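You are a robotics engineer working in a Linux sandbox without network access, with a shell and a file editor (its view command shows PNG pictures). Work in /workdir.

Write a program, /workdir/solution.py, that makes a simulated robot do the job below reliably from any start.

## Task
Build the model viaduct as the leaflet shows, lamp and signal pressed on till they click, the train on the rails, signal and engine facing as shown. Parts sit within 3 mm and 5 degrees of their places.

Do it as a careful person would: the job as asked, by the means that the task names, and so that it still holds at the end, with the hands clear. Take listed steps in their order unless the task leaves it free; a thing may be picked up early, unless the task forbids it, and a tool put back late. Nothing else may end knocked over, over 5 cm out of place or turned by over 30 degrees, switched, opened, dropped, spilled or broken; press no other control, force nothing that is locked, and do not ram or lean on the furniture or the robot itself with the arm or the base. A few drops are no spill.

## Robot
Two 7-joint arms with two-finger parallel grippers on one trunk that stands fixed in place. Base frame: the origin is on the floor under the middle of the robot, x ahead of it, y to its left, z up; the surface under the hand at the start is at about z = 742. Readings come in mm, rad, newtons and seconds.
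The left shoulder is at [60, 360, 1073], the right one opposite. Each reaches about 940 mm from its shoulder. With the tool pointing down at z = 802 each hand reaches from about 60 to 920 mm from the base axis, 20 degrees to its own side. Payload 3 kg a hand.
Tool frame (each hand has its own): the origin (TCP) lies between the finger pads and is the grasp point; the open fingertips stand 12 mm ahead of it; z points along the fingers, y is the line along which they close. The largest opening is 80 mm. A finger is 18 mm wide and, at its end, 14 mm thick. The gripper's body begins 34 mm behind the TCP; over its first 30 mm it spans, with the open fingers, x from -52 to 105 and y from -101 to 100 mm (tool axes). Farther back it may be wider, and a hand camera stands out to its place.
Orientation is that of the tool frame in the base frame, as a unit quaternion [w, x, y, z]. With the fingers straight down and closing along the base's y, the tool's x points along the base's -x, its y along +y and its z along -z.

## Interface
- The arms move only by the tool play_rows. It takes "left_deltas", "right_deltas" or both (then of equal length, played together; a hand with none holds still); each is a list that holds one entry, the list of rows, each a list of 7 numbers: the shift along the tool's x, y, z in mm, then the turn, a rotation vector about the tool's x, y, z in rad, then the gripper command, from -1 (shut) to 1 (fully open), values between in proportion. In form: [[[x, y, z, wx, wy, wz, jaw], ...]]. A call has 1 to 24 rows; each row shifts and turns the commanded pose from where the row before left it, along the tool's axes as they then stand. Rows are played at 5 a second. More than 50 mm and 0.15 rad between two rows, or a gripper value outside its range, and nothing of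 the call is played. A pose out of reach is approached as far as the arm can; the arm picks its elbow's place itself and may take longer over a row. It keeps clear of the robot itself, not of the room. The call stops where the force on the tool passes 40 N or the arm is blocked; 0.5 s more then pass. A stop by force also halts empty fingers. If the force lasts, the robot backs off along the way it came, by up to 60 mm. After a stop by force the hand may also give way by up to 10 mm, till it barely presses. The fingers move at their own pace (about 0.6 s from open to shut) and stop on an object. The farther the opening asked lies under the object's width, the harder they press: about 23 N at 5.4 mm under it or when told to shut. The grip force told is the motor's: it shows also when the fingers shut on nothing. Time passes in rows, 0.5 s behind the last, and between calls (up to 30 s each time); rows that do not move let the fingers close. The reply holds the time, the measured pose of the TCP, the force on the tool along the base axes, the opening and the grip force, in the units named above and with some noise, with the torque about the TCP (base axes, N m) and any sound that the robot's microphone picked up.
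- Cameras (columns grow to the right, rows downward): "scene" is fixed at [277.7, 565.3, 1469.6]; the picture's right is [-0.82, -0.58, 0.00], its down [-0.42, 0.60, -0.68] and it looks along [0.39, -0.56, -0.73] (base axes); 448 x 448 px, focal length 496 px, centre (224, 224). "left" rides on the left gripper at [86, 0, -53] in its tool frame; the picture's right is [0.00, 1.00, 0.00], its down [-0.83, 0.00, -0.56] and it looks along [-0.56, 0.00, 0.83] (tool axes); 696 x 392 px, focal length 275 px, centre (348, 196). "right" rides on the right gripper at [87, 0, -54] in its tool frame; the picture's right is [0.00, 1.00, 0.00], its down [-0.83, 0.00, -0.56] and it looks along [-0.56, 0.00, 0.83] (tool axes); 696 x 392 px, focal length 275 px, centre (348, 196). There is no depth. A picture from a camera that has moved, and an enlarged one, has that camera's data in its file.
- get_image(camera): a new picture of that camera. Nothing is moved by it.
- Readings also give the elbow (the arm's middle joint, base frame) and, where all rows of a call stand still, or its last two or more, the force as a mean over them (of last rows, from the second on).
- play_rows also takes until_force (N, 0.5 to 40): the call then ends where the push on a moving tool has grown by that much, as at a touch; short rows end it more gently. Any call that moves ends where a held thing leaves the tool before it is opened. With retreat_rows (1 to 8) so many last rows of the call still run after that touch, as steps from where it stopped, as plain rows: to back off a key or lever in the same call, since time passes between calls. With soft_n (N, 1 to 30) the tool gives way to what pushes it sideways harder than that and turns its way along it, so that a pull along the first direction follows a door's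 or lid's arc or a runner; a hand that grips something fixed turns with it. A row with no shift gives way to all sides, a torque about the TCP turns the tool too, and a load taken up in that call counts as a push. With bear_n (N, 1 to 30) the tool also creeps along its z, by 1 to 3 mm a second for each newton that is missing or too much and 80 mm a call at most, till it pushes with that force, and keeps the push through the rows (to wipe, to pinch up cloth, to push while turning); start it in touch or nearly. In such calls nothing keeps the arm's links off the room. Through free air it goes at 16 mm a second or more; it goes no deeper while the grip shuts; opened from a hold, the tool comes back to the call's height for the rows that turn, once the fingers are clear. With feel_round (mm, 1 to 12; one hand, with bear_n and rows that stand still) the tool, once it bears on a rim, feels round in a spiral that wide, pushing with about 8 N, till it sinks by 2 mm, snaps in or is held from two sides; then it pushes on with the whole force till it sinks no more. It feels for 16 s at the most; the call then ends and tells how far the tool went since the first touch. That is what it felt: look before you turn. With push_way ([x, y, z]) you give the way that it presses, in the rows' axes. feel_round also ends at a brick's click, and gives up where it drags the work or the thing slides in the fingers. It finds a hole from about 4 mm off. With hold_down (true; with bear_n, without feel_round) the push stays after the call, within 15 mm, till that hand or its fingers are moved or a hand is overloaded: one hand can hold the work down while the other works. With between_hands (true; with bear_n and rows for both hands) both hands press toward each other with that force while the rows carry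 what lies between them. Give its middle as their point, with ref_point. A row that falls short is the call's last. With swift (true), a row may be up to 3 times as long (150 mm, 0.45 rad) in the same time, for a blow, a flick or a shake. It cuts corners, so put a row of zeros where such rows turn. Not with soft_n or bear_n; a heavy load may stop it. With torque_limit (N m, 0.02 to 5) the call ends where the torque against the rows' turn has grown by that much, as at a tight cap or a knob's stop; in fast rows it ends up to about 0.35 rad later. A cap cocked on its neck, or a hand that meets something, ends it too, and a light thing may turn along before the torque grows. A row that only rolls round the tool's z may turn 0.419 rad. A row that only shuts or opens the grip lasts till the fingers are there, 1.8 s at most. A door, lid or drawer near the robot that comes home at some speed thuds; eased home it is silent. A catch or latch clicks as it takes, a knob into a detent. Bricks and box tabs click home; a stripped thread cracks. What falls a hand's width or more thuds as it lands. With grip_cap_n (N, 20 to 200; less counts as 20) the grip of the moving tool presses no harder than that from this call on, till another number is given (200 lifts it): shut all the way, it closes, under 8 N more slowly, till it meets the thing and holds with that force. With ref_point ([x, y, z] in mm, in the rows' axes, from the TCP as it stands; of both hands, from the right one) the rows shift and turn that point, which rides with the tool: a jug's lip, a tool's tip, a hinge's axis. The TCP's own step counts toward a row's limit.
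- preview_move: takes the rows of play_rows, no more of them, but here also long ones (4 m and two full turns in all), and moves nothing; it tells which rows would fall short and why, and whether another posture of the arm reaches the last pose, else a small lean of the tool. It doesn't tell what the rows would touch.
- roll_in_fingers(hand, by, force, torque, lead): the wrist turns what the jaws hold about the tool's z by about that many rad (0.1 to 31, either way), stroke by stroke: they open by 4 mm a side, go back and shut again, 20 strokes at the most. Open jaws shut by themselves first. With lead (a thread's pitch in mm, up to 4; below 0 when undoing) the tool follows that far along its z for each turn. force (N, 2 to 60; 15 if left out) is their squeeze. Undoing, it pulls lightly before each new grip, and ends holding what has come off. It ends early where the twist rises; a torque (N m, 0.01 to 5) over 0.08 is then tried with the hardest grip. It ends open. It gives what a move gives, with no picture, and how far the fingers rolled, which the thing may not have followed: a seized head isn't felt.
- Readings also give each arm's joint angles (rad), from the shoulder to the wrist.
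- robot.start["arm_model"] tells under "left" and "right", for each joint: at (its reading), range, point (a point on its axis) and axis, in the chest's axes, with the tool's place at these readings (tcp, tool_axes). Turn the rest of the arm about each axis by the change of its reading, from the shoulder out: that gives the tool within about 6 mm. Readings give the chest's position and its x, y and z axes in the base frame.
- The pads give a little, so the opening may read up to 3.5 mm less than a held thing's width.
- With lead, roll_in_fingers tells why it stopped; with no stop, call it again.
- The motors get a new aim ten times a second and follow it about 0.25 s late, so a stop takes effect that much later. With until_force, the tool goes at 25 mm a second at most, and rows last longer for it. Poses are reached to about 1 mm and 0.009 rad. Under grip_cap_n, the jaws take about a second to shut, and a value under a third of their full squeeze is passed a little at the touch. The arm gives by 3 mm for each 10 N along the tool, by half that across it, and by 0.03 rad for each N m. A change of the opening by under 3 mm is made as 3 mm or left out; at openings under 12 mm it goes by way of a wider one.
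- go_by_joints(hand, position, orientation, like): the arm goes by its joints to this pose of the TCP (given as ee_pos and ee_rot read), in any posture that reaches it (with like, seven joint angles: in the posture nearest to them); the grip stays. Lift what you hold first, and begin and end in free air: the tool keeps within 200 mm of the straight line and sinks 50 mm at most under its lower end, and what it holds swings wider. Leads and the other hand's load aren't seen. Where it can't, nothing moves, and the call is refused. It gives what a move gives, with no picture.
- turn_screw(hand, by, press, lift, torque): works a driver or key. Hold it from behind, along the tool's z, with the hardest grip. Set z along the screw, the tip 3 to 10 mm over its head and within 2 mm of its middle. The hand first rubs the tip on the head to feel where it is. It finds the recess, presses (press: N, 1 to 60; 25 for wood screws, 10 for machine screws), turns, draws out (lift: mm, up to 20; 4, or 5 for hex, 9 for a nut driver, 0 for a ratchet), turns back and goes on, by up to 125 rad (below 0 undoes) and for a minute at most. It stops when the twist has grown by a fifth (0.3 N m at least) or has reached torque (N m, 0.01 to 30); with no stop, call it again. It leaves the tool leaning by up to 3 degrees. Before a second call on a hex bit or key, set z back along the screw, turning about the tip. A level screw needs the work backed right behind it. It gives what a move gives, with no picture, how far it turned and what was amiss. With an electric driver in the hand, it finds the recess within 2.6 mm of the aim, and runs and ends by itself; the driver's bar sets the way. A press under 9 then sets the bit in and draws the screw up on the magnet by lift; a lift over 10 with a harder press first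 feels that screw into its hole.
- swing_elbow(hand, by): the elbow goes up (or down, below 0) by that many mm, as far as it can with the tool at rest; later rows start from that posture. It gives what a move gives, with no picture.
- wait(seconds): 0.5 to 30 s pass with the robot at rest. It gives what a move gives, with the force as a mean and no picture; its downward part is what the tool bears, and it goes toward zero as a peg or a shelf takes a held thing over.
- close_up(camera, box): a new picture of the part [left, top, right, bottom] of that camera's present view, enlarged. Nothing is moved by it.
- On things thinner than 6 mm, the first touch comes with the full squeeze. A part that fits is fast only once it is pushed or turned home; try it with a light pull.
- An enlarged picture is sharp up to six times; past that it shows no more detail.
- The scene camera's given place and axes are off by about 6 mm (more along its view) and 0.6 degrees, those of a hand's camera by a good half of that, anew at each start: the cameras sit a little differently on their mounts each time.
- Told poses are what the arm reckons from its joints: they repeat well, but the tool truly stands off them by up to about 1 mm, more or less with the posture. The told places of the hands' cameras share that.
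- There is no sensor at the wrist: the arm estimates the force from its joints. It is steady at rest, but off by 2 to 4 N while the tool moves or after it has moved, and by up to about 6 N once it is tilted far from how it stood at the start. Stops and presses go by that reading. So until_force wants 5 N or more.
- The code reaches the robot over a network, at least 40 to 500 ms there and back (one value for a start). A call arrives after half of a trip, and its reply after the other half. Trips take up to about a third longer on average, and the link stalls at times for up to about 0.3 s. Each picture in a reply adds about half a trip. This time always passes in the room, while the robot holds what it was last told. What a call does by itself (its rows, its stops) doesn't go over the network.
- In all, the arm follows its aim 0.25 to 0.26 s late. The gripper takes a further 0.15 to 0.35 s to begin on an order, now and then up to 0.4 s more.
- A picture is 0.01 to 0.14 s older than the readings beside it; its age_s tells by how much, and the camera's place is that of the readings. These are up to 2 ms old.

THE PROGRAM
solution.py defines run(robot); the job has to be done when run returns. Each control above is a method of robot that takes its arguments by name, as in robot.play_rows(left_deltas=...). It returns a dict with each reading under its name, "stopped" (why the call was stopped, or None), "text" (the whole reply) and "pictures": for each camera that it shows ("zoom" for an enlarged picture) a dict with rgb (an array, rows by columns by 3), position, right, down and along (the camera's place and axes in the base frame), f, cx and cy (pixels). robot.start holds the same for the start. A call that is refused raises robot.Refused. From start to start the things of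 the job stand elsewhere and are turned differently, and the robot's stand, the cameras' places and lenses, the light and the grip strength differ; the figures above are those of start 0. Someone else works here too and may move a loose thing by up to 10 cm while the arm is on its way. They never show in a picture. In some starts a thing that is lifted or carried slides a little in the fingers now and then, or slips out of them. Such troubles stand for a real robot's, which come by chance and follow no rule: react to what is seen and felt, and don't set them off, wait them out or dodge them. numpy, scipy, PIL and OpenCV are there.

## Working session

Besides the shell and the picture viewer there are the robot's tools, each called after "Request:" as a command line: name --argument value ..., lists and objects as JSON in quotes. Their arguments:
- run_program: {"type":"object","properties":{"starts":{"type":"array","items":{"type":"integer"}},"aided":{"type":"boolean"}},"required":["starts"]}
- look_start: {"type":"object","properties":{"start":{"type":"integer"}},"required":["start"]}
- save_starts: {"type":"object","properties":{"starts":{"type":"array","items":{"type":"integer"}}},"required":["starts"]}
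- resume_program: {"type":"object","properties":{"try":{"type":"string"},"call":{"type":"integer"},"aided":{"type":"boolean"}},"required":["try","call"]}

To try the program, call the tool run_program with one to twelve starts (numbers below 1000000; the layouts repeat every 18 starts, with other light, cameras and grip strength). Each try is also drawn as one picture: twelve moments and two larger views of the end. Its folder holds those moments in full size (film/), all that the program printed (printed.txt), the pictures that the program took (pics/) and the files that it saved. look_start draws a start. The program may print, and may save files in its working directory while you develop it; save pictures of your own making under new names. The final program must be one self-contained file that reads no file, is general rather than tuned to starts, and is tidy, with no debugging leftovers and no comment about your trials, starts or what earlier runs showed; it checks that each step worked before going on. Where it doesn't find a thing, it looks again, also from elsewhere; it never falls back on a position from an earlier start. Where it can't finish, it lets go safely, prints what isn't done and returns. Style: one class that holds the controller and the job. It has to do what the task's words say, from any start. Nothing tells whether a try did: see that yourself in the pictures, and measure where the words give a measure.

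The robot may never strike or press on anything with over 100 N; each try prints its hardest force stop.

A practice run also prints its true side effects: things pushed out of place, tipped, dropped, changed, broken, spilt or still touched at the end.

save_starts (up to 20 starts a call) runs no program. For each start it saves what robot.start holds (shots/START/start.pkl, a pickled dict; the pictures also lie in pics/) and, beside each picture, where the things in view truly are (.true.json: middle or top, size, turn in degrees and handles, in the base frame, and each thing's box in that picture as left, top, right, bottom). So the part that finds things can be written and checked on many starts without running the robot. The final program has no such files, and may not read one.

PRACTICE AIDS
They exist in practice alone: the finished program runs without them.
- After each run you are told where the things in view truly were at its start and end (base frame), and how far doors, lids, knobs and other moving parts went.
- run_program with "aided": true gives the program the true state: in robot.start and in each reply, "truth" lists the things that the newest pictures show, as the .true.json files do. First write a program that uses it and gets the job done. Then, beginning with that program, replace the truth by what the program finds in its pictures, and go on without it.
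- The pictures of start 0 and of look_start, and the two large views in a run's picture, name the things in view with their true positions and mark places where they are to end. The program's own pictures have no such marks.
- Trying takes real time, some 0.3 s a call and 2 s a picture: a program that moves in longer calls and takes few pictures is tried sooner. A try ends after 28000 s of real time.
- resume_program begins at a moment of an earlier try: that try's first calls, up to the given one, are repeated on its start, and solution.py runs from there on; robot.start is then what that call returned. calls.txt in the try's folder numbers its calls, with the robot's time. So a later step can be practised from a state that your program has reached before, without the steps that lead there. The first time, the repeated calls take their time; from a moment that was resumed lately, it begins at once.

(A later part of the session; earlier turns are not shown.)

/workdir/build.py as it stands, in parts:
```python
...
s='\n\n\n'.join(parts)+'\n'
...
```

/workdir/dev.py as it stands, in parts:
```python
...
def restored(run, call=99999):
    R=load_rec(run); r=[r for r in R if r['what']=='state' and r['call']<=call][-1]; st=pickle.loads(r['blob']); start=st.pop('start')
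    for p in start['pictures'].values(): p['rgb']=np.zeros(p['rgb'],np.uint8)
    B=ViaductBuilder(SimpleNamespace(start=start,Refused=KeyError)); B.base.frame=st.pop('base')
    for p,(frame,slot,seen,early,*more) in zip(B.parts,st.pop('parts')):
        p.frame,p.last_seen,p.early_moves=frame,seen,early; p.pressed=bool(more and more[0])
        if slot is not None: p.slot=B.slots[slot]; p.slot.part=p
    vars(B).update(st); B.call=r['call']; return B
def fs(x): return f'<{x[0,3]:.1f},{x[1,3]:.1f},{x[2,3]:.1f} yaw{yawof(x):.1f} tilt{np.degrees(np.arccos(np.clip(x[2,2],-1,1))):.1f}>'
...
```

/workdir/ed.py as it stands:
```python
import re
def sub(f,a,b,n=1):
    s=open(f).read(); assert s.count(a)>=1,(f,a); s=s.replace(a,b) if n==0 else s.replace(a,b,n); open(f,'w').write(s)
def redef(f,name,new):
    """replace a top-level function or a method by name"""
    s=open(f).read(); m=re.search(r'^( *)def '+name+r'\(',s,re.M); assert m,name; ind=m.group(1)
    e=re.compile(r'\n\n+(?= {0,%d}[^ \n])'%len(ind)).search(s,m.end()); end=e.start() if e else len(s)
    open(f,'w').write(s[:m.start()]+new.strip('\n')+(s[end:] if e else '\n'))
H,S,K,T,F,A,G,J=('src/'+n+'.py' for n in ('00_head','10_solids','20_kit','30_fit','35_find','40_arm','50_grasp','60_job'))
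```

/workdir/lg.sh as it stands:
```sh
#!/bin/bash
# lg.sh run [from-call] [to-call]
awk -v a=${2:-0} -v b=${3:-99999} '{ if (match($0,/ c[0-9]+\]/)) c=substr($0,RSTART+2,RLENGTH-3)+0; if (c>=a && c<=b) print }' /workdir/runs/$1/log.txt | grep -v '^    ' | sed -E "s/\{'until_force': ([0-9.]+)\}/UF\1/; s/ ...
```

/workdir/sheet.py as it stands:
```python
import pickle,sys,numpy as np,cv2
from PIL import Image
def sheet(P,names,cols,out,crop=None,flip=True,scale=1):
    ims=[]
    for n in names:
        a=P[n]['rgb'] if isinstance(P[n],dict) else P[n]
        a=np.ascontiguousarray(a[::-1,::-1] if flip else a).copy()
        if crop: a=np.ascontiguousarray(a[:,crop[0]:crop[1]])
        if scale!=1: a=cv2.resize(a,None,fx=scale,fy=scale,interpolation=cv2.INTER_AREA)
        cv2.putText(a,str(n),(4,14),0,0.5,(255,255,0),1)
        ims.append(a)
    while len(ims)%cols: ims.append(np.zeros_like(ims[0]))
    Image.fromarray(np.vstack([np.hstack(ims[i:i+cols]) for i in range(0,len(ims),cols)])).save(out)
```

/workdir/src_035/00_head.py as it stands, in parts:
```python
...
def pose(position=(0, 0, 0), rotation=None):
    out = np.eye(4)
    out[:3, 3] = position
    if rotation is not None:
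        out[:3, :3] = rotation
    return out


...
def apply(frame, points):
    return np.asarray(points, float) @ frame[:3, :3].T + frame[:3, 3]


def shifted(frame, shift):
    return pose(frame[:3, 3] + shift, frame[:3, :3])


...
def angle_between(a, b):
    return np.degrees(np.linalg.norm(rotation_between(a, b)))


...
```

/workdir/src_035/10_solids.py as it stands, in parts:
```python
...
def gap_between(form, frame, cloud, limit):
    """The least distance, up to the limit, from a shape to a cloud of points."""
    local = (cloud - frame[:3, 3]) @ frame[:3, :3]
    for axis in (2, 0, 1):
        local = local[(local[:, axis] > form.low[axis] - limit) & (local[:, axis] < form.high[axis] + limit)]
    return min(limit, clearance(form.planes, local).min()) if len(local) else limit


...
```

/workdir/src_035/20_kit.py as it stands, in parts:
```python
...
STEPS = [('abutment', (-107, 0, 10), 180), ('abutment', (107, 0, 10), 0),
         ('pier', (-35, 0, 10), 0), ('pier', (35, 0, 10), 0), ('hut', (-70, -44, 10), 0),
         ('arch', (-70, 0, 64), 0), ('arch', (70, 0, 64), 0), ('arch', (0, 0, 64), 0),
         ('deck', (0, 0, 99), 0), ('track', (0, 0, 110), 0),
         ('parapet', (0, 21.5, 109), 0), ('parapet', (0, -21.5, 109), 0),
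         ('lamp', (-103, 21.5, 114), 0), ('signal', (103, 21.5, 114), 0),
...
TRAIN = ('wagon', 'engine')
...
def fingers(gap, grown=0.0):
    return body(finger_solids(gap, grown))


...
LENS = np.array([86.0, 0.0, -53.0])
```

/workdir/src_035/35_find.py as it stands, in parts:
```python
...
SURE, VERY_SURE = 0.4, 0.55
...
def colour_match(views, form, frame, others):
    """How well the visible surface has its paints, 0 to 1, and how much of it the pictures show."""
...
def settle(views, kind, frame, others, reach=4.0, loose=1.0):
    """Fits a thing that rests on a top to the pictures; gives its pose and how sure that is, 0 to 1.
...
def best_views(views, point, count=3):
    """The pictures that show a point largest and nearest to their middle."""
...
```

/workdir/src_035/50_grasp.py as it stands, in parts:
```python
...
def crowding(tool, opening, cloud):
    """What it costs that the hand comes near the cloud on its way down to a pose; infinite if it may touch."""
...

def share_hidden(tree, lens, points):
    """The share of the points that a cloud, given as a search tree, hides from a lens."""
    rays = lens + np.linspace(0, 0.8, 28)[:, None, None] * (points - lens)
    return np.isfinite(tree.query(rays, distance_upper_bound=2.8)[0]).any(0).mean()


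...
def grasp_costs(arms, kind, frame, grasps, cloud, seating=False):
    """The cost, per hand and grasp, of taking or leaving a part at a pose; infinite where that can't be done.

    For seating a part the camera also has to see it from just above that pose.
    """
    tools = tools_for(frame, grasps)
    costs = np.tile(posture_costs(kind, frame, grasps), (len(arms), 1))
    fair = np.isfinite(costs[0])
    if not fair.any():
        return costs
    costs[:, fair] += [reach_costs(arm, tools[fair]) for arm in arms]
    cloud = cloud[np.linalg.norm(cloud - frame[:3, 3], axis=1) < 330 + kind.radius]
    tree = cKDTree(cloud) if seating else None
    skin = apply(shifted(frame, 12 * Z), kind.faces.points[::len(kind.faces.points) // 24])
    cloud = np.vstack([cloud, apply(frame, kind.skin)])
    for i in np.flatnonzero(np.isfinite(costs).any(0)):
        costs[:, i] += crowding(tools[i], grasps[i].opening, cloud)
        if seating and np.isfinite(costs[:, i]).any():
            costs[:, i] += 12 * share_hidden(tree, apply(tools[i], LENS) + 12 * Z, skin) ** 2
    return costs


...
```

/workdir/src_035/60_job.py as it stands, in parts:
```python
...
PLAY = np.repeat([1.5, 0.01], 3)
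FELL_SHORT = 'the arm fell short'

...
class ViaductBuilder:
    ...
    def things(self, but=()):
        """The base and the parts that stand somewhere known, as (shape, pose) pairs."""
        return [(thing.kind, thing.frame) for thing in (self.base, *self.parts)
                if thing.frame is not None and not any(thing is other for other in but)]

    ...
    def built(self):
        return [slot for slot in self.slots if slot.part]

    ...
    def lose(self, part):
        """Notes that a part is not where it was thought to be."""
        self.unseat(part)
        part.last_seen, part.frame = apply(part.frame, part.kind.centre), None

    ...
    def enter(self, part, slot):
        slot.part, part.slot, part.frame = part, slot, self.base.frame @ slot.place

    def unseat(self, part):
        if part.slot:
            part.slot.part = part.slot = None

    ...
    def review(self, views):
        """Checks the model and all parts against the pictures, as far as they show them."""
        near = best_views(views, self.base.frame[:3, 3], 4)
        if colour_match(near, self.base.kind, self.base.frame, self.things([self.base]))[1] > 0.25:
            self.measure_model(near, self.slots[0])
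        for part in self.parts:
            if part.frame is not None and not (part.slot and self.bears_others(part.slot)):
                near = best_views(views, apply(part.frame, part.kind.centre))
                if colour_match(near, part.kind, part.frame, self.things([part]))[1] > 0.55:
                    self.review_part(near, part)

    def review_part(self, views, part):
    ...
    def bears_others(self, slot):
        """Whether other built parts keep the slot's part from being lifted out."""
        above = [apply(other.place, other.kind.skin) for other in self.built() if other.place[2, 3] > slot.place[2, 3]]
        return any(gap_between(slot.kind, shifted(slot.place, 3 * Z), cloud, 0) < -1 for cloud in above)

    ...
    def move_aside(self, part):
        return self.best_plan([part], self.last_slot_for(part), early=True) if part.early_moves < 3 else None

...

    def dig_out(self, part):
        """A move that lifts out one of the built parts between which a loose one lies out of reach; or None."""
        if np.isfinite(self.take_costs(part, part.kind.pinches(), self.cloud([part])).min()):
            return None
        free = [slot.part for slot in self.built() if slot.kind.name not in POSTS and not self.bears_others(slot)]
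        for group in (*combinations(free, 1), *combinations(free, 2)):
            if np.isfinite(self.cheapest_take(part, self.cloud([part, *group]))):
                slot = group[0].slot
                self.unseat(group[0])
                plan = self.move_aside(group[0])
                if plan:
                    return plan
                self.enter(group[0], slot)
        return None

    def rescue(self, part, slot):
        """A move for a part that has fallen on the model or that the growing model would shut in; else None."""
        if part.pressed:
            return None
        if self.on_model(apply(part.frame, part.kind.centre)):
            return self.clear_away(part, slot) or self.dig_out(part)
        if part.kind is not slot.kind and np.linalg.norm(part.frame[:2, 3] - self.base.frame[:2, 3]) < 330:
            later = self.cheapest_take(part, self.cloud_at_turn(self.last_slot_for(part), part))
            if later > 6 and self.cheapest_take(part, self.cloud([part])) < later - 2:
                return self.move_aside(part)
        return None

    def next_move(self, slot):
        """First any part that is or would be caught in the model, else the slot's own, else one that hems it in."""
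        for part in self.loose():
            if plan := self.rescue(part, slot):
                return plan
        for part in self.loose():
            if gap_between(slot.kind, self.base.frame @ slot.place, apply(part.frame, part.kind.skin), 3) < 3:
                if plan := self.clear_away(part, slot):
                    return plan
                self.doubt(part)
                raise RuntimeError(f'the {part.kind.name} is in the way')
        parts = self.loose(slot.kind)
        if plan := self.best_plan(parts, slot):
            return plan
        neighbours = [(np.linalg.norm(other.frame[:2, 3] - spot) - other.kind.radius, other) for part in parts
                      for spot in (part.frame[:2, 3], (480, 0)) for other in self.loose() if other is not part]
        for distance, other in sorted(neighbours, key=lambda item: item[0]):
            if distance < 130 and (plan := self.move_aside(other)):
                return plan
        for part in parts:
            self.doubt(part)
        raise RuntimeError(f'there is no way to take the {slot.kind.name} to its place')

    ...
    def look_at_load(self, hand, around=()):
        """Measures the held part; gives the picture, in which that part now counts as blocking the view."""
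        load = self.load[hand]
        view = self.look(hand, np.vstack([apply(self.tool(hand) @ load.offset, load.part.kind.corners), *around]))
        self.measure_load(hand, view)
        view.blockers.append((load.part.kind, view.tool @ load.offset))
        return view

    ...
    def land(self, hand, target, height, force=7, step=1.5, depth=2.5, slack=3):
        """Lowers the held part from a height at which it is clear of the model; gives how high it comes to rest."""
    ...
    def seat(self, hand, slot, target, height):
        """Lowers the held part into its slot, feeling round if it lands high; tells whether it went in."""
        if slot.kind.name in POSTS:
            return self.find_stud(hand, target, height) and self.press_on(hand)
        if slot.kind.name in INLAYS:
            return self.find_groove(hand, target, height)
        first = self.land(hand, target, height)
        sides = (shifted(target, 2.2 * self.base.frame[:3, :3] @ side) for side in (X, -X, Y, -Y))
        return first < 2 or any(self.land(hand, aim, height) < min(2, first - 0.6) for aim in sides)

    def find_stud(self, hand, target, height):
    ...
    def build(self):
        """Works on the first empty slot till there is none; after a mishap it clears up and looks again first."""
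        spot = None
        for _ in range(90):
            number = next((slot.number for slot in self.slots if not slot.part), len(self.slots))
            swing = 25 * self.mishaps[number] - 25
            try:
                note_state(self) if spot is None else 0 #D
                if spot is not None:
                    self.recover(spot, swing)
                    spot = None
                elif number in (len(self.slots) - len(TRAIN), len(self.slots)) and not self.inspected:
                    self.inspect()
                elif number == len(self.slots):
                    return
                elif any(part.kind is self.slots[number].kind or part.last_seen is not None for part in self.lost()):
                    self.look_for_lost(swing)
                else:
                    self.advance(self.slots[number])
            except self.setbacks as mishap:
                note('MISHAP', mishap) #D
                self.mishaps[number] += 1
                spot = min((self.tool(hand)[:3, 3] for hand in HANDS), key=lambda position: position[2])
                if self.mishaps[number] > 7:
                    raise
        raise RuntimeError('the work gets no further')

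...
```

```bash
cd /workdir && export OMP_NUM_THREADS=1 OPENBLAS_NUM_THREADS=1 && cat > e80.py <<'E'
from ed import *
sub(G,'''def share_hidden(''','''def catches_neighbour(tool, grasp, cloud):
    """Whether the shut fingers graze something, on their way down, that the open ones would pass at a distance."""
    shut, wide = (min(gap_between(fingers(round(gap)), shifted(tool, rise * Z), cloud, 4) for rise in (0, 12))
                  for gap in (grasp.width, grasp.opening))
    return shut < min(2.5, wide - 1)


def share_hidden(''')
sub(G,'''    cloud = np.vstack([cloud, apply(frame, kind.skin)])
    for i in np.flatnonzero(np.isfinite(costs).any(0)):
        costs[:, i] += crowding(tools[i], grasps[i].opening, cloud)
        if seating and np.isfinite(costs[:, i]).any():
            costs[:, i] += 12 * share_hidden(tree, apply(tools[i], LENS) + 12 * Z, skin) ** 2
''','''    with_part = np.vstack([cloud, apply(frame, kind.skin)])
    for i in np.flatnonzero(np.isfinite(costs).any(0)):
        costs[:, i] += crowding(tools[i], grasps[i].opening, with_part)
        if seating and np.isfinite(costs[:, i]).any():
            unseen = share_hidden(tree, apply(tools[i], LENS) + 12 * Z, skin)
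            costs[:, i] += np.inf if catches_neighbour(tools[i], grasps[i], cloud) else 12 * unseen ** 2
''')
sub(G,'''    For seating a part the camera also has to see it from just above that pose.''','''    For seating a part the shut fingers also have to keep clear, and the camera has to see it from just above.''')
sub(J,'''        for part in self.parts:
            if part.frame is not None and not (part.slot and self.bears_others(part.slot)):
                near = best_views(views, apply(part.frame, part.kind.centre))
                if colour_match(near, part.kind, part.frame, self.things([part]))[1] > 0.55:
                    self.review_part(near, part)
''','''        for part in reversed(self.parts):
            near = [] if part.frame is None else best_views(views, apply(part.frame, part.kind.centre))
            if not near or colour_match(near, part.kind, part.frame, self.things([part]))[1] < 0.55:
                continue
            if not (part.slot and self.bears_others(part.slot)):
                self.review_part(near, part)
            elif settle(near, part.kind, part.frame, self.things([part]), 3, loose=3)[1] < 0.4 * SURE:
                self.lose(part)
''')
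sub(J,'''    def rescue(self, part, slot):''','''    def dismantle(self):
        """A move that lifts off the part that was built in last."""
        slot = self.built()[-1]
        plan = None if slot.part.pressed else self.lift_out(slot)
        if plan is None:
            raise RuntimeError(f'the {slot.kind.name} is in the way and cannot be lifted off')
        return plan

    def rescue(self, part, slot):''')
sub(J,'''                slot = group[0].slot
                self.unseat(group[0])
                plan = self.move_aside(group[0])
                if plan:
                    return plan
                self.enter(group[0], slot)
        return None
''','''                if plan := self.lift_out(group[0].slot):
                    return plan
        return None
''')
sub(J,'''    def dig_out(self, part):''','''    def lift_out(self, slot):
        """A move that takes the slot's part out again, which then no longer counts as built in; or None."""
        part = slot.part
        self.unseat(part)
        plan = self.move_aside(part)
        if plan is None:
            self.enter(part, slot)
        return plan

    def dig_out(self, part):''')
sub(J,'''        """First any part that is or would be caught in the model, else the slot's own, else one that hems it in."""
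''','''        """First what covers the slot or may be caught in the model, else the slot's part, else what hems that in."""
        if self.bears_others(slot):
            return self.dismantle()
''')
sub(J,'''        """Whether other built parts keep the slot's part from being lifted out."""''','''        """Whether other built parts keep a part from being lifted out of the slot, or lowered into it."""''')
sub(J,'''for side in (X, -X, Y, -Y))
        return first < 2 or any(self.land(hand, aim, height) < min(2, first - 0.6) for aim in sides)
''','''for side in (Y, -Y, X, -X))
        low_enough = first < 2 or any(self.land(hand, aim, height) < min(2, first - 0.6) for aim in sides)
        return low_enough and not self.has_swung(hand)

    def has_swung(self, hand):
        """Whether a bump has turned the held part in the fingers."""
        before = self.load[hand].offset
        self.look_at_load(hand)
        return angle_between(before, self.load[hand].offset) > 8
''')
sub(J,"for _ in range(90):","for _ in range(130):")
sub(J,"self.mishaps[number] > 7","self.mishaps[number] > 11")
sub(J,"elif number in (len(self.slots) - len(TRAIN), len(self.slots)) and not self.inspected:","elif number in INSPECTIONS and not self.inspected:")
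sub(J,"FELL_SHORT = ","INSPECTIONS = [number for number, step in enumerate(STEPS) if step[0] in ('deck', 'wagon')] + [len(STEPS)]\nFELL_SHORT = ")
E
python e80.py && python reflow.py; cat > t_plan64.py <<'E'
from dev import *
for run,c in (('035_start64',239),('035_start67',372)):
    B=restored(run,c); t=time.time(); slot=next(s for s in B.slots if not s.part)
    p=B.next_move(slot); print(run,slot.number,p.part.kind.name,p.hand,round(p.cost,1),p.grasp.frame[:3,3],p.twin is not None,fs(p.end),round(time.time()-t,1))
B=restored('035_start66',9999)
# does any empty slot count as covered in the ordinary order?
for n in range(15,-1,-1):
    B.unseat(B.slots[n].part); print(n,B.bears_others(B.slots[n]),end='; ')
E
python t_plan64.py; cat build.py
```

```text
035_start64 7 arch left 9.6 [ 0.  0. 36.] False <479.0,0.0,740.0 yaw0.0 tilt0.0> 5.6
035_start67 7 arch left 10.1 [ 0.  0. 31.] False <529.0,300.0,742.0 yaw0.0 tilt0.0> 5.4
15 False; 14 False; 13 False; 12 False; 11 False; 10 False; 9 False; 8 False; 7 False; 6 False; 5 False; 4 False; 3 False; 2 False; 1 False; 0 False; import glob,sys,re
parts=[open(f).read().rstrip('\n') for f in sorted(glob.glob('/workdir/src/*.py'))]
s='\n\n\n'.join(parts)+'\n'
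if 'final' in sys.argv: s=''.join(l for l in s.splitlines(True) if not l.rstrip().endswith('#D'))
else: s+='\n\n'+open('/workdir/debug.py').read()
if 'resume' in sys.argv:
    import pickle,zlib,base64
    R=pickle.load(open(glob.glob(f'/workdir/runs/{sys.argv[2]}/rec.pkl')[0],'rb')); r=[r for r in R if r['what']=='state' and r['call']<=int(sys.argv[3])][-1]
    s=s.replace('_STATE = None',f"_STATE = ({r['call']}, {base64.b64encode(zlib.compress(r['blob']))!r})"); print('resume at call',r['call'])
if 'survey' in sys.argv: s+='\nViaductBuilder.build = lambda self: note_state(self)\n'
if 'inject' in sys.argv: s+='''
_seat = ViaductBuilder.seat
def _off(self, hand, slot, target, height):
    o = {9: (2.3, 0), 10: (-3.8, 0), 11: (2.3, 0)}.get(slot.number, (0, 0))
    note('INJECT', slot.kind.name, o)
    return _seat(self, hand, slot, shifted(target, self.base.frame[:3, :2] @ o), height)
ViaductBuilder.seat = _off
'''
compile(s,'solution.py','exec'); open('/workdir/solution.py','w').write(s); print(len(s.splitlines()),'lines')
```

```bash
cd /workdir && python build.py resume 035_start67 458 && sed -n 455,460p runs/035_start67/calls.txt | cut -c1-150
```

```text
resume at call 458
2655 lines
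455 1121.7 s play_rows
456 1127.3 s play_rows
457 1128.5 s play_rows
458 1130.5 s play_rows
459 1133.4 s play_rows
460 1133.5 s close_up
```

Request:
resume_program --try "035_start67" --call 458

```text
start 67: the program ran to its end; ended at 4396 s after 872 calls; force stops 0; side effects: none; picture: runs/036_start67/film.png
truly, at the start (base frame, mm): scenic river base middle [642.0, 31.0, 750.0], turned -93.0 degrees; tall brick abutment middle [777.0, 396.0, 789.0], turned 108.0 degrees; brick pier middle [637.0, 399.0, 771.0], turned 79.0 degrees; long brick parapet middle [558.0, -230.0, 751.0], turned -89.0 degrees; tall brick abutment middle [769.0, 334.0, 789.0], turned 7.0 degrees; brick pier middle [719.0, 241.0, 771.0], turned -4.0 degrees; long brick parapet middle [657.0, -277.0, 751.0], turned -73.0 degrees; brick arch middle [517.0, 348.0, 762.0], turned -99.0 degrees; brick arch middle [593.0, 224.0, 762.0], turned 30.0 degrees; brick arch middle [622.0, 322.0, 762.0], turned -128.0 degrees; viaduct deck middle [520.0, 25.0, 753.0], turned -90.0 degrees; railway track middle [515.0, -216.0, 748.0], turned -90.0 degrees; model steam engine middle [752.0, 63.0, 762.0], turned 4.0 degrees; model coal wagon middle [804.0, -316.0, 755.0], turned 115.0 degrees; model lineside hut middle [691.0, 295.0, 757.0], turned 103.0 degrees; model lamp post middle [673.0, -149.0, 748.0], turned 133.0 degrees
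truly, at the end (base frame, mm): scenic river base middle [642.0, 31.0, 750.0], turned -93.0 degrees; tall brick abutment middle [647.0, 137.0, 799.0], turned 87.0 degrees; brick pier middle [644.0, 66.0, 781.0], turned -93.0 degrees; long brick parapet middle [558.0, -230.0, 751.0], turned -89.0 degrees; tall brick abutment middle [635.0, -133.0, 765.0], turned 87.0 degrees; brick pier middle [640.0, -4.0, 781.0], turned 87.0 degrees; long brick parapet middle [457.0, -101.0, 751.0], turned 56.0 degrees; brick arch middle [639.0, -72.0, 796.0], turned -110.0 degrees; brick arch middle [678.0, -270.0, 762.0], turned 150.0 degrees; brick arch middle [645.0, 100.0, 826.0], turned 87.0 degrees; viaduct deck middle [501.0, 212.0, 753.0], turned 60.0 degrees; railway track middle [404.0, 241.0, 746.0], turned -120.0 degrees; model steam engine middle [405.0, -241.0, 760.0], turned -90.0 degrees; model coal wagon middle [804.0, -316.0, 755.0], turned 115.0 degrees; model lineside hut middle [602.0, 104.0, 767.0], turned -93.0 degrees; model lamp post middle [698.0, -148.0, 748.0], turned -14.0 degrees
Gave up: the arch is nowhere to be seen. Not built in: abutment, arch, arch, deck, track, parapet, parapet, lamp, signal, wagon, engine.
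```

```bash
cd /workdir && W=170 ./lg.sh 036_start67 | grep -v " play \|site\|miss" | cut -c1-170 | head -150
```

```text
[c458] state 109
[c464] review engine 0.57 <404.3,-241.3,740.4 yaw-89.6 tilt1.0>
[c464] review signal 0.80 <595.5,-126.5,750.3 yaw2.2 tilt95.3>
[c464] review lamp 0.14 <692.2,-162.8,750.4 yaw-41.9 tilt94.3>
[c464] review parapet 0.89 <558.1,-230.4,742.1 yaw91.1 tilt2.3>
[c464] built v0 hut 0.67 <600.9,103.1,753.1 yaw-92.2 tilt0.8> d [ 0. -0.1 0.5] [ 0.3 -1. 0.8]
[c464] found parapet 0.84 <456.4,-100.6,742.7 yaw56.1 tilt1.4>
[c474] closely abutment [ 620. -137.5 779.9] 4 [0.0, 0.28] <634.9,-88.4,754.3 yaw175.4 tilt90.1>
[c484] closely lamp [ 560.7 -157.1 888. ] 4 [0.0, 0.1] <601.9,-139.6,749.0 yaw-144.6 tilt91.0>
[c501] straighten left None
[c514] review engine 0.63 <404.2,-241.5,740.4 yaw-89.7 tilt1.6>
[c514] review wagon 0.66 <802.7,-315.6,741.9 yaw113.9 tilt2.1>
[c514] review signal 0.68 <595.1,-126.5,750.8 yaw2.1 tilt95.4>
[c514] review parapet 0.89 <456.6,-100.6,742.7 yaw56.1 tilt2.1>
[c514] review parapet 0.85 <557.7,-230.2,742.3 yaw91.0 tilt2.1>
[c514] built v16 track 0.52 <642.0,30.7,851.9 yaw-93.0 tilt0.3> d [-0. -0.1 -0.1] [-0.2 -0.7 0. ]
[c514] built v17 hut 0.73 <600.7,102.9,753.9 yaw-93.0 tilt1.0> d [-0.5 -0. 1.6] [-0.7 -1.1 0. ]
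[c514] found lamp 0.78 <690.7,-172.0,750.4 yaw-104.1 tilt94.1>
[c524] closely abutment [437. 407.2 893. ] 4 [0.0, 0.08] <448.4,396.9,835.9 yaw-179.8 tilt178.6>
[c534] closely abutment [634.7 -90.1 773.3] 4 [0.0, 0.36] <638.4,-19.5,853.4 yaw-3.1 tilt0.6>
[c534] state 397
[c534] PLAN track left cost 16.82 w 24.20 lean 0 0 from <641.9,30.8,852.0 yaw-93.0 tilt0.5> to <404.0,240.0,740.0 yaw-120.0 tilt0.0>
[c537] loose v31 track 0.87 <642.4,29.4,852.1 yaw-92.9 tilt0.3> d [ 0.5 -1.4 0.1] [-0.1 -0.2 0.1]
[c544] load v32 track 0.85 <404.2,241.0,765.0 yaw-119.8 tilt0.2> d [ 0.6 0.9 -0.1] [0.2 0. 0.3]
[c548] state 398
[c548] PLAN deck left cost 10.52 w 58.20 lean 0 0 from <641.8,30.8,841.0 yaw-93.0 tilt0.5> to <504.0,210.0,742.0 yaw60.0 tilt0.0>
[c551] loose v33 deck 0.79 <641.6,30.6,841.7 yaw-92.5 tilt0.0> d [-0.3 -0.2 0.7] [-0.1 -0.4 0.5]
[c559] load v34 deck 0.93 <506.3,213.9,764.3 yaw60.0 tilt3.7> d [ 2.3 3.9 -2.9] [-3. 2.1 0.1]
[c563] state 398
[c563] PLAN arch left cost 15.47 w 36 lean 30 30 from <641.6,30.8,806.0 yaw-93.0 tilt0.5> to <679.0,-270.0,742.0 yaw-30.0 tilt0.0>
[c567] loose v35 arch 0.94 <642.3,30.0,806.6 yaw-92.9 tilt0.2> d [ 0.5 -0.8 0.6] [-0.1 -0.7 0.1]
[c574] load v36 arch 0.91 <678.0,-270.5,767.2 yaw-30.0 tilt0.2> d [-0.1 0. -0.1] [ 0.1 -0. 0. ]
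[c578] state 398
[c578] PLAN arch right cost 16.33 w 36.00 lean 25 25 from <637.9,-39.1,806.0 yaw-93.0 tilt0.5> to <379.0,0.0,740.0 yaw0.0 tilt0.0>
[c583] straighten left None
[c585] loose v37 arch 0.09 <642.5,-36.5,805.7 yaw-94.9 tilt1.4> d [ 4.2 2.1 -0.3] [ 1.2 -1.2 -1.9]
[c585] better 0.09 <642.5,-36.5,805.7 yaw-94.9 tilt1.4>
[c585] MISHAP the arch is not where it was
[c586] state 408
[c590] built v38 arch 0.05 <635.6,-43.0,806.5 yaw-91.1 tilt1.1> d [-2.7 -3.6 0.5] [-1. -1.1 1.9]
[c590] closely arch [638. -39.1 826. ] 2 [0.0, 0.0, 0.22] <638.5,-102.5,742.6 yaw82.1 tilt0.9>
[c596] review wagon 0.45 <803.2,-316.0,742.0 yaw115.7 tilt2.6>
[c596] review signal 0.71 <595.0,-126.0,750.9 yaw2.3 tilt95.2>
[c596] review lamp 0.82 <690.7,-171.7,750.3 yaw-104.3 tilt94.3>
[c596] review parapet 0.73 <456.5,-100.3,742.5 yaw56.0 tilt1.6>
[c596] review parapet 0.77 <557.4,-229.9,742.9 yaw91.0 tilt1.4>
[c596] review arch 0.69 <677.3,-270.3,742.3 yaw-30.4 tilt0.5>
[c596] built v42 arch 0.61 <644.3,100.3,806.4 yaw-92.7 tilt0.3> d [-0.4 -0.6 0.1] [-0.3 0.2 0.3]
[c596] built v40 hut 0.68 <601.4,103.8,752.1 yaw-92.3 tilt0.6> d [ 0.5 0.4 -0.2] [ 0. -0.6 0.7]
[c596] built v42 pier 0.72 <639.7,-3.9,753.3 yaw-92.3 tilt0.4> d [ 0.2 -0.1 1.1] [ 0. -0.4 0.7]
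[c596] review abutment 0.06 <641.3,-16.5,853.6 yaw-3.0 tilt0.1>
[c606] closely abutment [636.8 -88. 772.6] 4 [0.0, 0.28] <635.0,-88.4,756.7 yaw87.8 tilt91.9>
[c616] closely abutment [649.8 84.9 861. ] 4 [0.0, 0.12] <638.0,41.4,858.7 yaw-90.8 tilt86.9>
[c620] straighten left None
[c629] closely arch [631.6 -93. 792.5] 4 [0.0, 0.28] <634.5,-114.0,783.1 yaw-91.3 tilt178.2>
[c659] review engine 0.64 <404.1,-241.4,740.2 yaw-89.3 tilt1.6>
[c659] review wagon 0.62 <802.1,-314.9,742.2 yaw114.5 tilt3.8>
[c659] review signal 0.76 <595.1,-126.4,750.6 yaw2.3 tilt95.6>
[c659] review lamp 0.83 <690.5,-171.8,750.2 yaw-104.0 tilt94.3>
[c659] review parapet 0.96 <456.7,-100.3,741.6 yaw56.1 tilt1.7>
[c659] review parapet 0.90 <557.5,-230.4,742.7 yaw91.0 tilt1.8>
[c659] review track 0.85 <403.6,240.1,741.0 yaw-120.3 tilt0.3>
[c659] review deck 0.82 <500.0,211.8,742.8 yaw60.1 tilt0.3>
[c659] review arch 0.78 <677.2,-270.7,742.3 yaw-30.0 tilt0.7>
[c659] review arch 0.23 <633.4,-113.7,783.0 yaw-91.4 tilt178.4>
[c659] built v66 arch 0.63 <644.7,100.7,807.0 yaw-93.0 tilt0.7> d [ 0.1 -0.3 0.7] [ 0.6 0.2 -0.1]
[c659] built v61 hut 0.59 <601.4,103.0,753.0 yaw-92.5 tilt1.2> d [0.5 0. 0.6] [-0.7 -1. 0.4]
[c659] built v65 pier 0.84 <638.9,-3.6,752.3 yaw-93.1 tilt0.6> d [-0.1 0.2 0.1] [ 0.3 0.4 -0.1]
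[c669] closely abutment [ 636.1 -135.1 772.9] 4 [0.0, 0.3] <635.1,-84.8,755.8 yaw21.1 tilt90.2>
[c679] closely arch [615. 101.9 865.9] 4 [0.0, 0.22] <646.5,126.7,812.8 yaw-89.6 tilt66.7>
[c681] straighten left None
[c689] closely arch [658.9 93.1 866. ] 4 [0.0, 0.15] <642.2,64.4,838.6 yaw85.7 tilt44.3>
[c689] MISHAP the arch is nowhere to be seen
[c689] state 463
[c697] review engine 0.47 <403.5,-240.9,740.2 yaw-89.8 tilt1.6>
[c697] review wagon 0.57 <802.9,-315.3,742.3 yaw115.7 tilt3.9>
[c697] review signal 0.71 <595.0,-126.1,751.1 yaw2.4 tilt95.3>
[c697] review lamp 0.85 <690.8,-171.6,750.4 yaw-103.9 tilt94.4>
[c697] review parapet 0.73 <455.7,-100.2,741.6 yaw55.8 tilt1.6>
[c697] review parapet 0.90 <557.4,-229.9,743.0 yaw91.0 tilt0.7>
[c697] review arch 0.81 <677.4,-270.4,742.8 yaw-30.3 tilt0.6>
[c697] built v81 arch 0.71 <644.5,100.0,807.0 yaw-92.9 tilt0.2> d [-0.3 -0.6 0.1] [-0.1 0.2 0.1]
[c697] built v81 hut 0.70 <600.8,102.8,753.3 yaw-92.2 tilt1.0> d [ 0.1 -0.1 0.5] [-1. 0.6 0.8]
[c697] built v81 pier 0.78 <639.8,-3.9,753.8 yaw-93.1 tilt1.0> d [ 0.3 -0.2 1.2] [ 0.7 -0.3 -0.1]
[c697] review abutment 0.29 <632.4,-88.6,754.7 yaw-31.4 tilt88.9>
[c707] closely abutment [ 634.4 -136. 772.9] 4 [0.0, 0.32] <633.9,-86.9,780.6 yaw86.7 tilt108.8>
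[c711] straighten right None
[c719] closely arch [653.4 45.2 865.9] 4 [0.0, 0.13] <638.9,87.1,825.7 yaw83.4 tilt23.0>
[c748] review engine 0.69 <403.8,-241.3,740.1 yaw-89.3 tilt2.1>
[c748] review wagon 0.59 <802.3,-314.9,742.1 yaw114.6 tilt4.6>
[c748] review signal 0.77 <595.0,-126.3,751.0 yaw2.2 tilt95.2>
[c748] review lamp 0.80 <690.6,-171.7,750.2 yaw-103.6 tilt94.5>
[c748] review parapet 0.95 <456.5,-100.3,741.5 yaw56.1 tilt1.4>
[c748] review parapet 0.91 <557.3,-230.4,742.6 yaw91.0 tilt1.5>
[c748] review track 0.67 <403.6,240.0,741.3 yaw-120.3 tilt0.4>
[c748] review deck 0.88 <500.0,212.0,743.1 yaw60.2 tilt0.2>
[c748] review arch 0.78 <676.9,-270.0,742.3 yaw-30.0 tilt0.8>
[c748] built v91 arch 0.69 <644.5,100.4,806.8 yaw-92.6 tilt0.8> d [-0.2 -0.6 0.2] [0.5 0.2 0.3]
[c748] built v91 hut 0.63 <601.4,103.1,753.3 yaw-92.2 tilt1.4> d [ 0.2 -0. 0.6] [-0.3 -1.4 0.7]
[c748] built v100 pier 0.79 <640.4,-3.9,752.8 yaw-93.1 tilt0.9> d [ 0.6 -0.1 0.4] [ 0.1 -0.9 -0.1]
[c748] review abutment 0.39 <632.2,-87.4,779.0 yaw88.4 tilt107.0>
[c758] closely arch [677.5 -94.6 880.3] 4 [0.0, 0.26] <633.2,-59.2,801.3 yaw86.6 tilt112.8>
[c762] straighten right None
[c770] closely arch [675.9 107.1 880.4] 4 [0.0, 0.14] <642.5,84.3,823.4 yaw83.2 tilt22.2>
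[c770] MISHAP the arch is nowhere to be seen
[c770] state 463
[c778] review engine 0.46 <403.6,-241.0,740.4 yaw-90.1 tilt1.6>
[c778] review wagon 0.67 <802.5,-315.2,742.1 yaw115.1 tilt4.4>
[c778] review signal 0.73 <594.7,-126.3,750.8 yaw2.2 tilt95.2>
[c778] review lamp 0.88 <690.5,-172.0,750.1 yaw-104.1 tilt94.3>
[c778] review parapet 0.84 <456.0,-100.4,741.8 yaw56.0 tilt1.4>
[c778] review parapet 0.87 <556.9,-230.3,742.8 yaw90.9 tilt0.6>
[c778] review deck 0.88 <499.6,210.8,743.1 yaw60.2 tilt0.2>
[c778] review arch 0.80 <677.2,-270.6,742.2 yaw-30.2 tilt0.3>
[c778] built v112 pier 0.74 <639.7,-2.5,751.8 yaw-93.2 tilt1.4> d [ 0.5 0.8 -0.2] [ 1.4 -0.6 -0.3]
[c778] review abutment 0.56 <634.4,-87.5,776.1 yaw85.7 tilt103.5>
[c786] straighten left None
[c790] closely arch [654.8 15.8 880.5] 4 [0.0, 0.27] <640.0,-52.6,812.1 yaw71.8 tilt130.0>
[c799] closely arch [642. -50. 777.9] 4 [0.0, 0.21] <639.6,-51.3,811.4 yaw77.0 tilt133.3>
[c827] review engine 0.62 <404.4,-241.3,740.4 yaw-89.3 tilt1.7>
[c827] review wagon 0.50 <802.1,-315.0,742.4 yaw114.5 tilt4.8>
[c827] review signal 0.74 <595.0,-126.4,750.9 yaw2.4 tilt95.7>
[c827] review lamp 0.78 <690.7,-171.8,749.9 yaw-103.3 tilt94.4>
[c827] review parapet 0.91 <456.6,-100.0,741.4 yaw56.3 tilt0.9>
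[c827] review parapet 0.93 <557.4,-230.5,742.7 yaw91.0 tilt0.9>
[c827] review track 0.61 <403.7,239.9,741.1 yaw-120.3 tilt0.4>
[c827] review deck 0.79 <499.9,211.7,743.4 yaw60.2 tilt0.5>
[c827] review arch 0.73 <677.2,-270.2,742.2 yaw-30.0 tilt0.6>
[c827] built v122 arch 0.73 <644.6,100.2,806.8 yaw-92.6 tilt0.5> d [ 0. -0.5 -0.2] [0.3 0.2 0.4]
[c827] built v122 hut 0.64 <601.7,102.7,753.1 yaw-92.6 tilt1.6> d [0.6 0.1 0.1] [-1. -1.3 0.3]
[c827] built v121 pier 0.80 <639.8,-4.0,753.4 yaw-92.4 tilt0.7> d [0.3 0.1 0.6] [ 0.3 -0.6 0.6]
[c827] review abutment 0.54 <634.8,-87.7,775.2 yaw85.9 tilt102.8>
[c835] closely arch [ 672.6 -131.9 880.5] 4 [0.0, 0.38] <633.5,-57.9,802.0 yaw84.7 tilt115.2>
[c835] state 463
[c835] PLAN arch right cost 23.95 w 36 lean 55 60 from <633.5,-57.9,802.0 yaw84.7 tilt115.2> to <379.0,0.0,740.0 yaw-90.0 tilt0.0>
[c838] loose v137 arch 0.23 <634.9,-56.0,803.1 yaw83.1 tilt117.5> d [1.8 2.2 0.4] [ 2.3 -1.4 0.6]
[c838] better 0.23 <634.9,-56.0,803.1 yaw83.1 tilt117.5>
[c838] MISHAP the arch is not where it was
[c839] state 466
[c847] closely arch [633. -76. 793.5] 4 [0.0, 0.32] <633.3,-58.8,803.1 yaw85.7 tilt113.7>
[c847] state 466
[c847] PLAN arch right cost 23.46 w 36 lean 54 60 from <633.3,-58.8,803.1 yaw85.7 tilt113.7> to <379.0,0.0,740.0 yaw-90.0 tilt0.0>
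[c850] loose v142 arch 0.19 <633.5,-60.7,803.1 yaw85.6 tilt113.7> d [ 1.8 -1.9 -0. ] [ 0.1 -1.9 4.1]
[c850] better 0.19 <633.5,-60.7,803.1 yaw85.6 tilt113.7>
[c850] MISHAP the arch is not where it was
[c851] state 466
[c859] closely arch [632.7 -77.2 795. ] 4 [0.0, 0.22] <633.2,-59.1,802.6 yaw86.4 tilt112.5>
[c867] review engine 0.47 <404.2,-241.5,740.3 yaw-89.7 tilt1.6>
[c867] review signal 0.69 <594.9,-126.4,750.8 yaw2.3 tilt95.5>
[c867] review lamp 0.90 <690.8,-172.0,750.1 yaw-103.5 tilt94.5>
```

View /workdir/runs/036_start67/film.png

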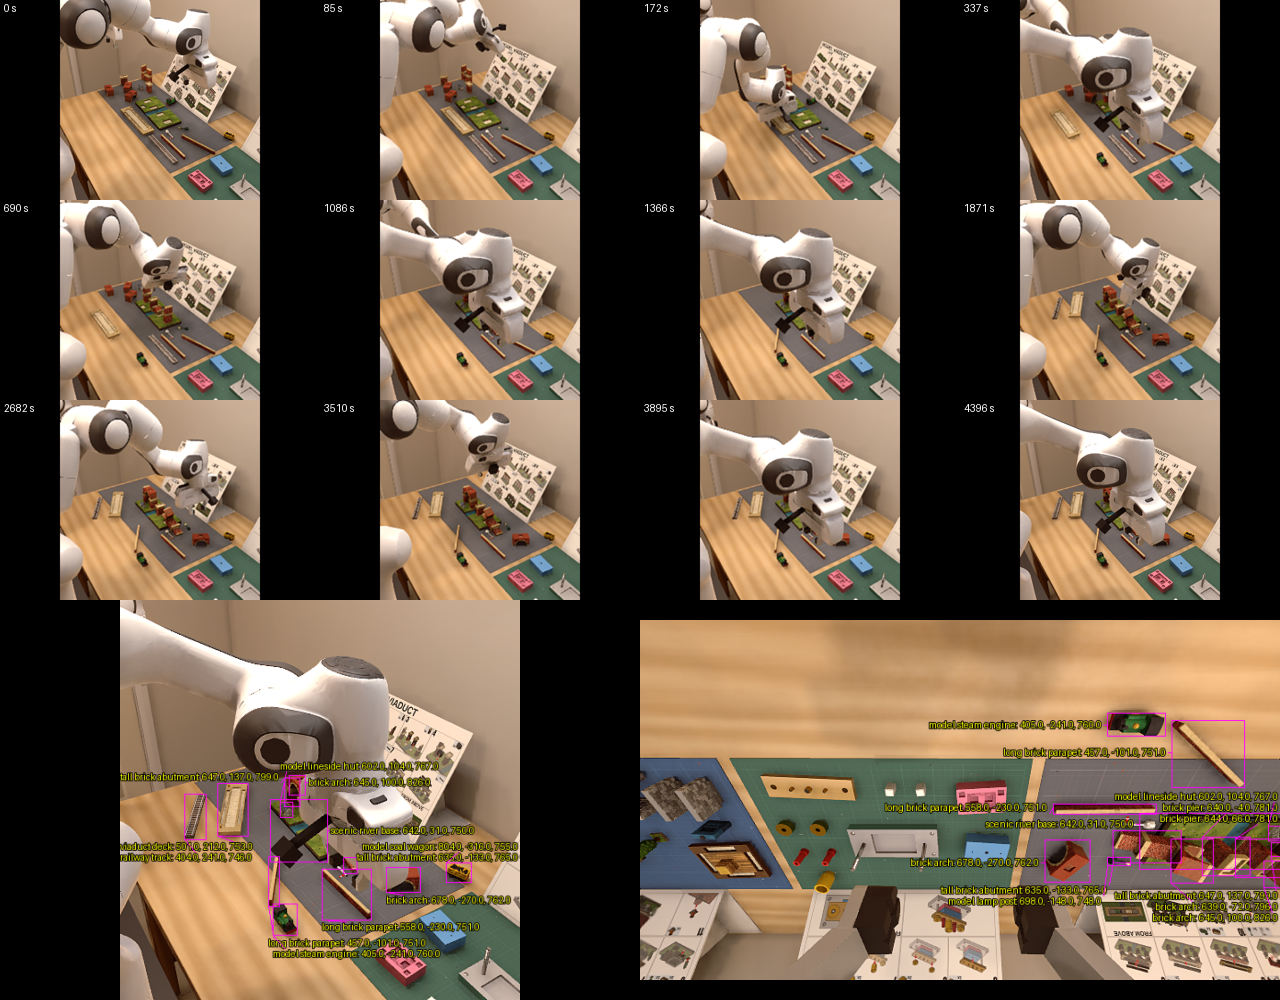

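```bash
cd /workdir && python build.py && rm -rf src_036 && cp -r src src_036
```

```text
2655 lines
```

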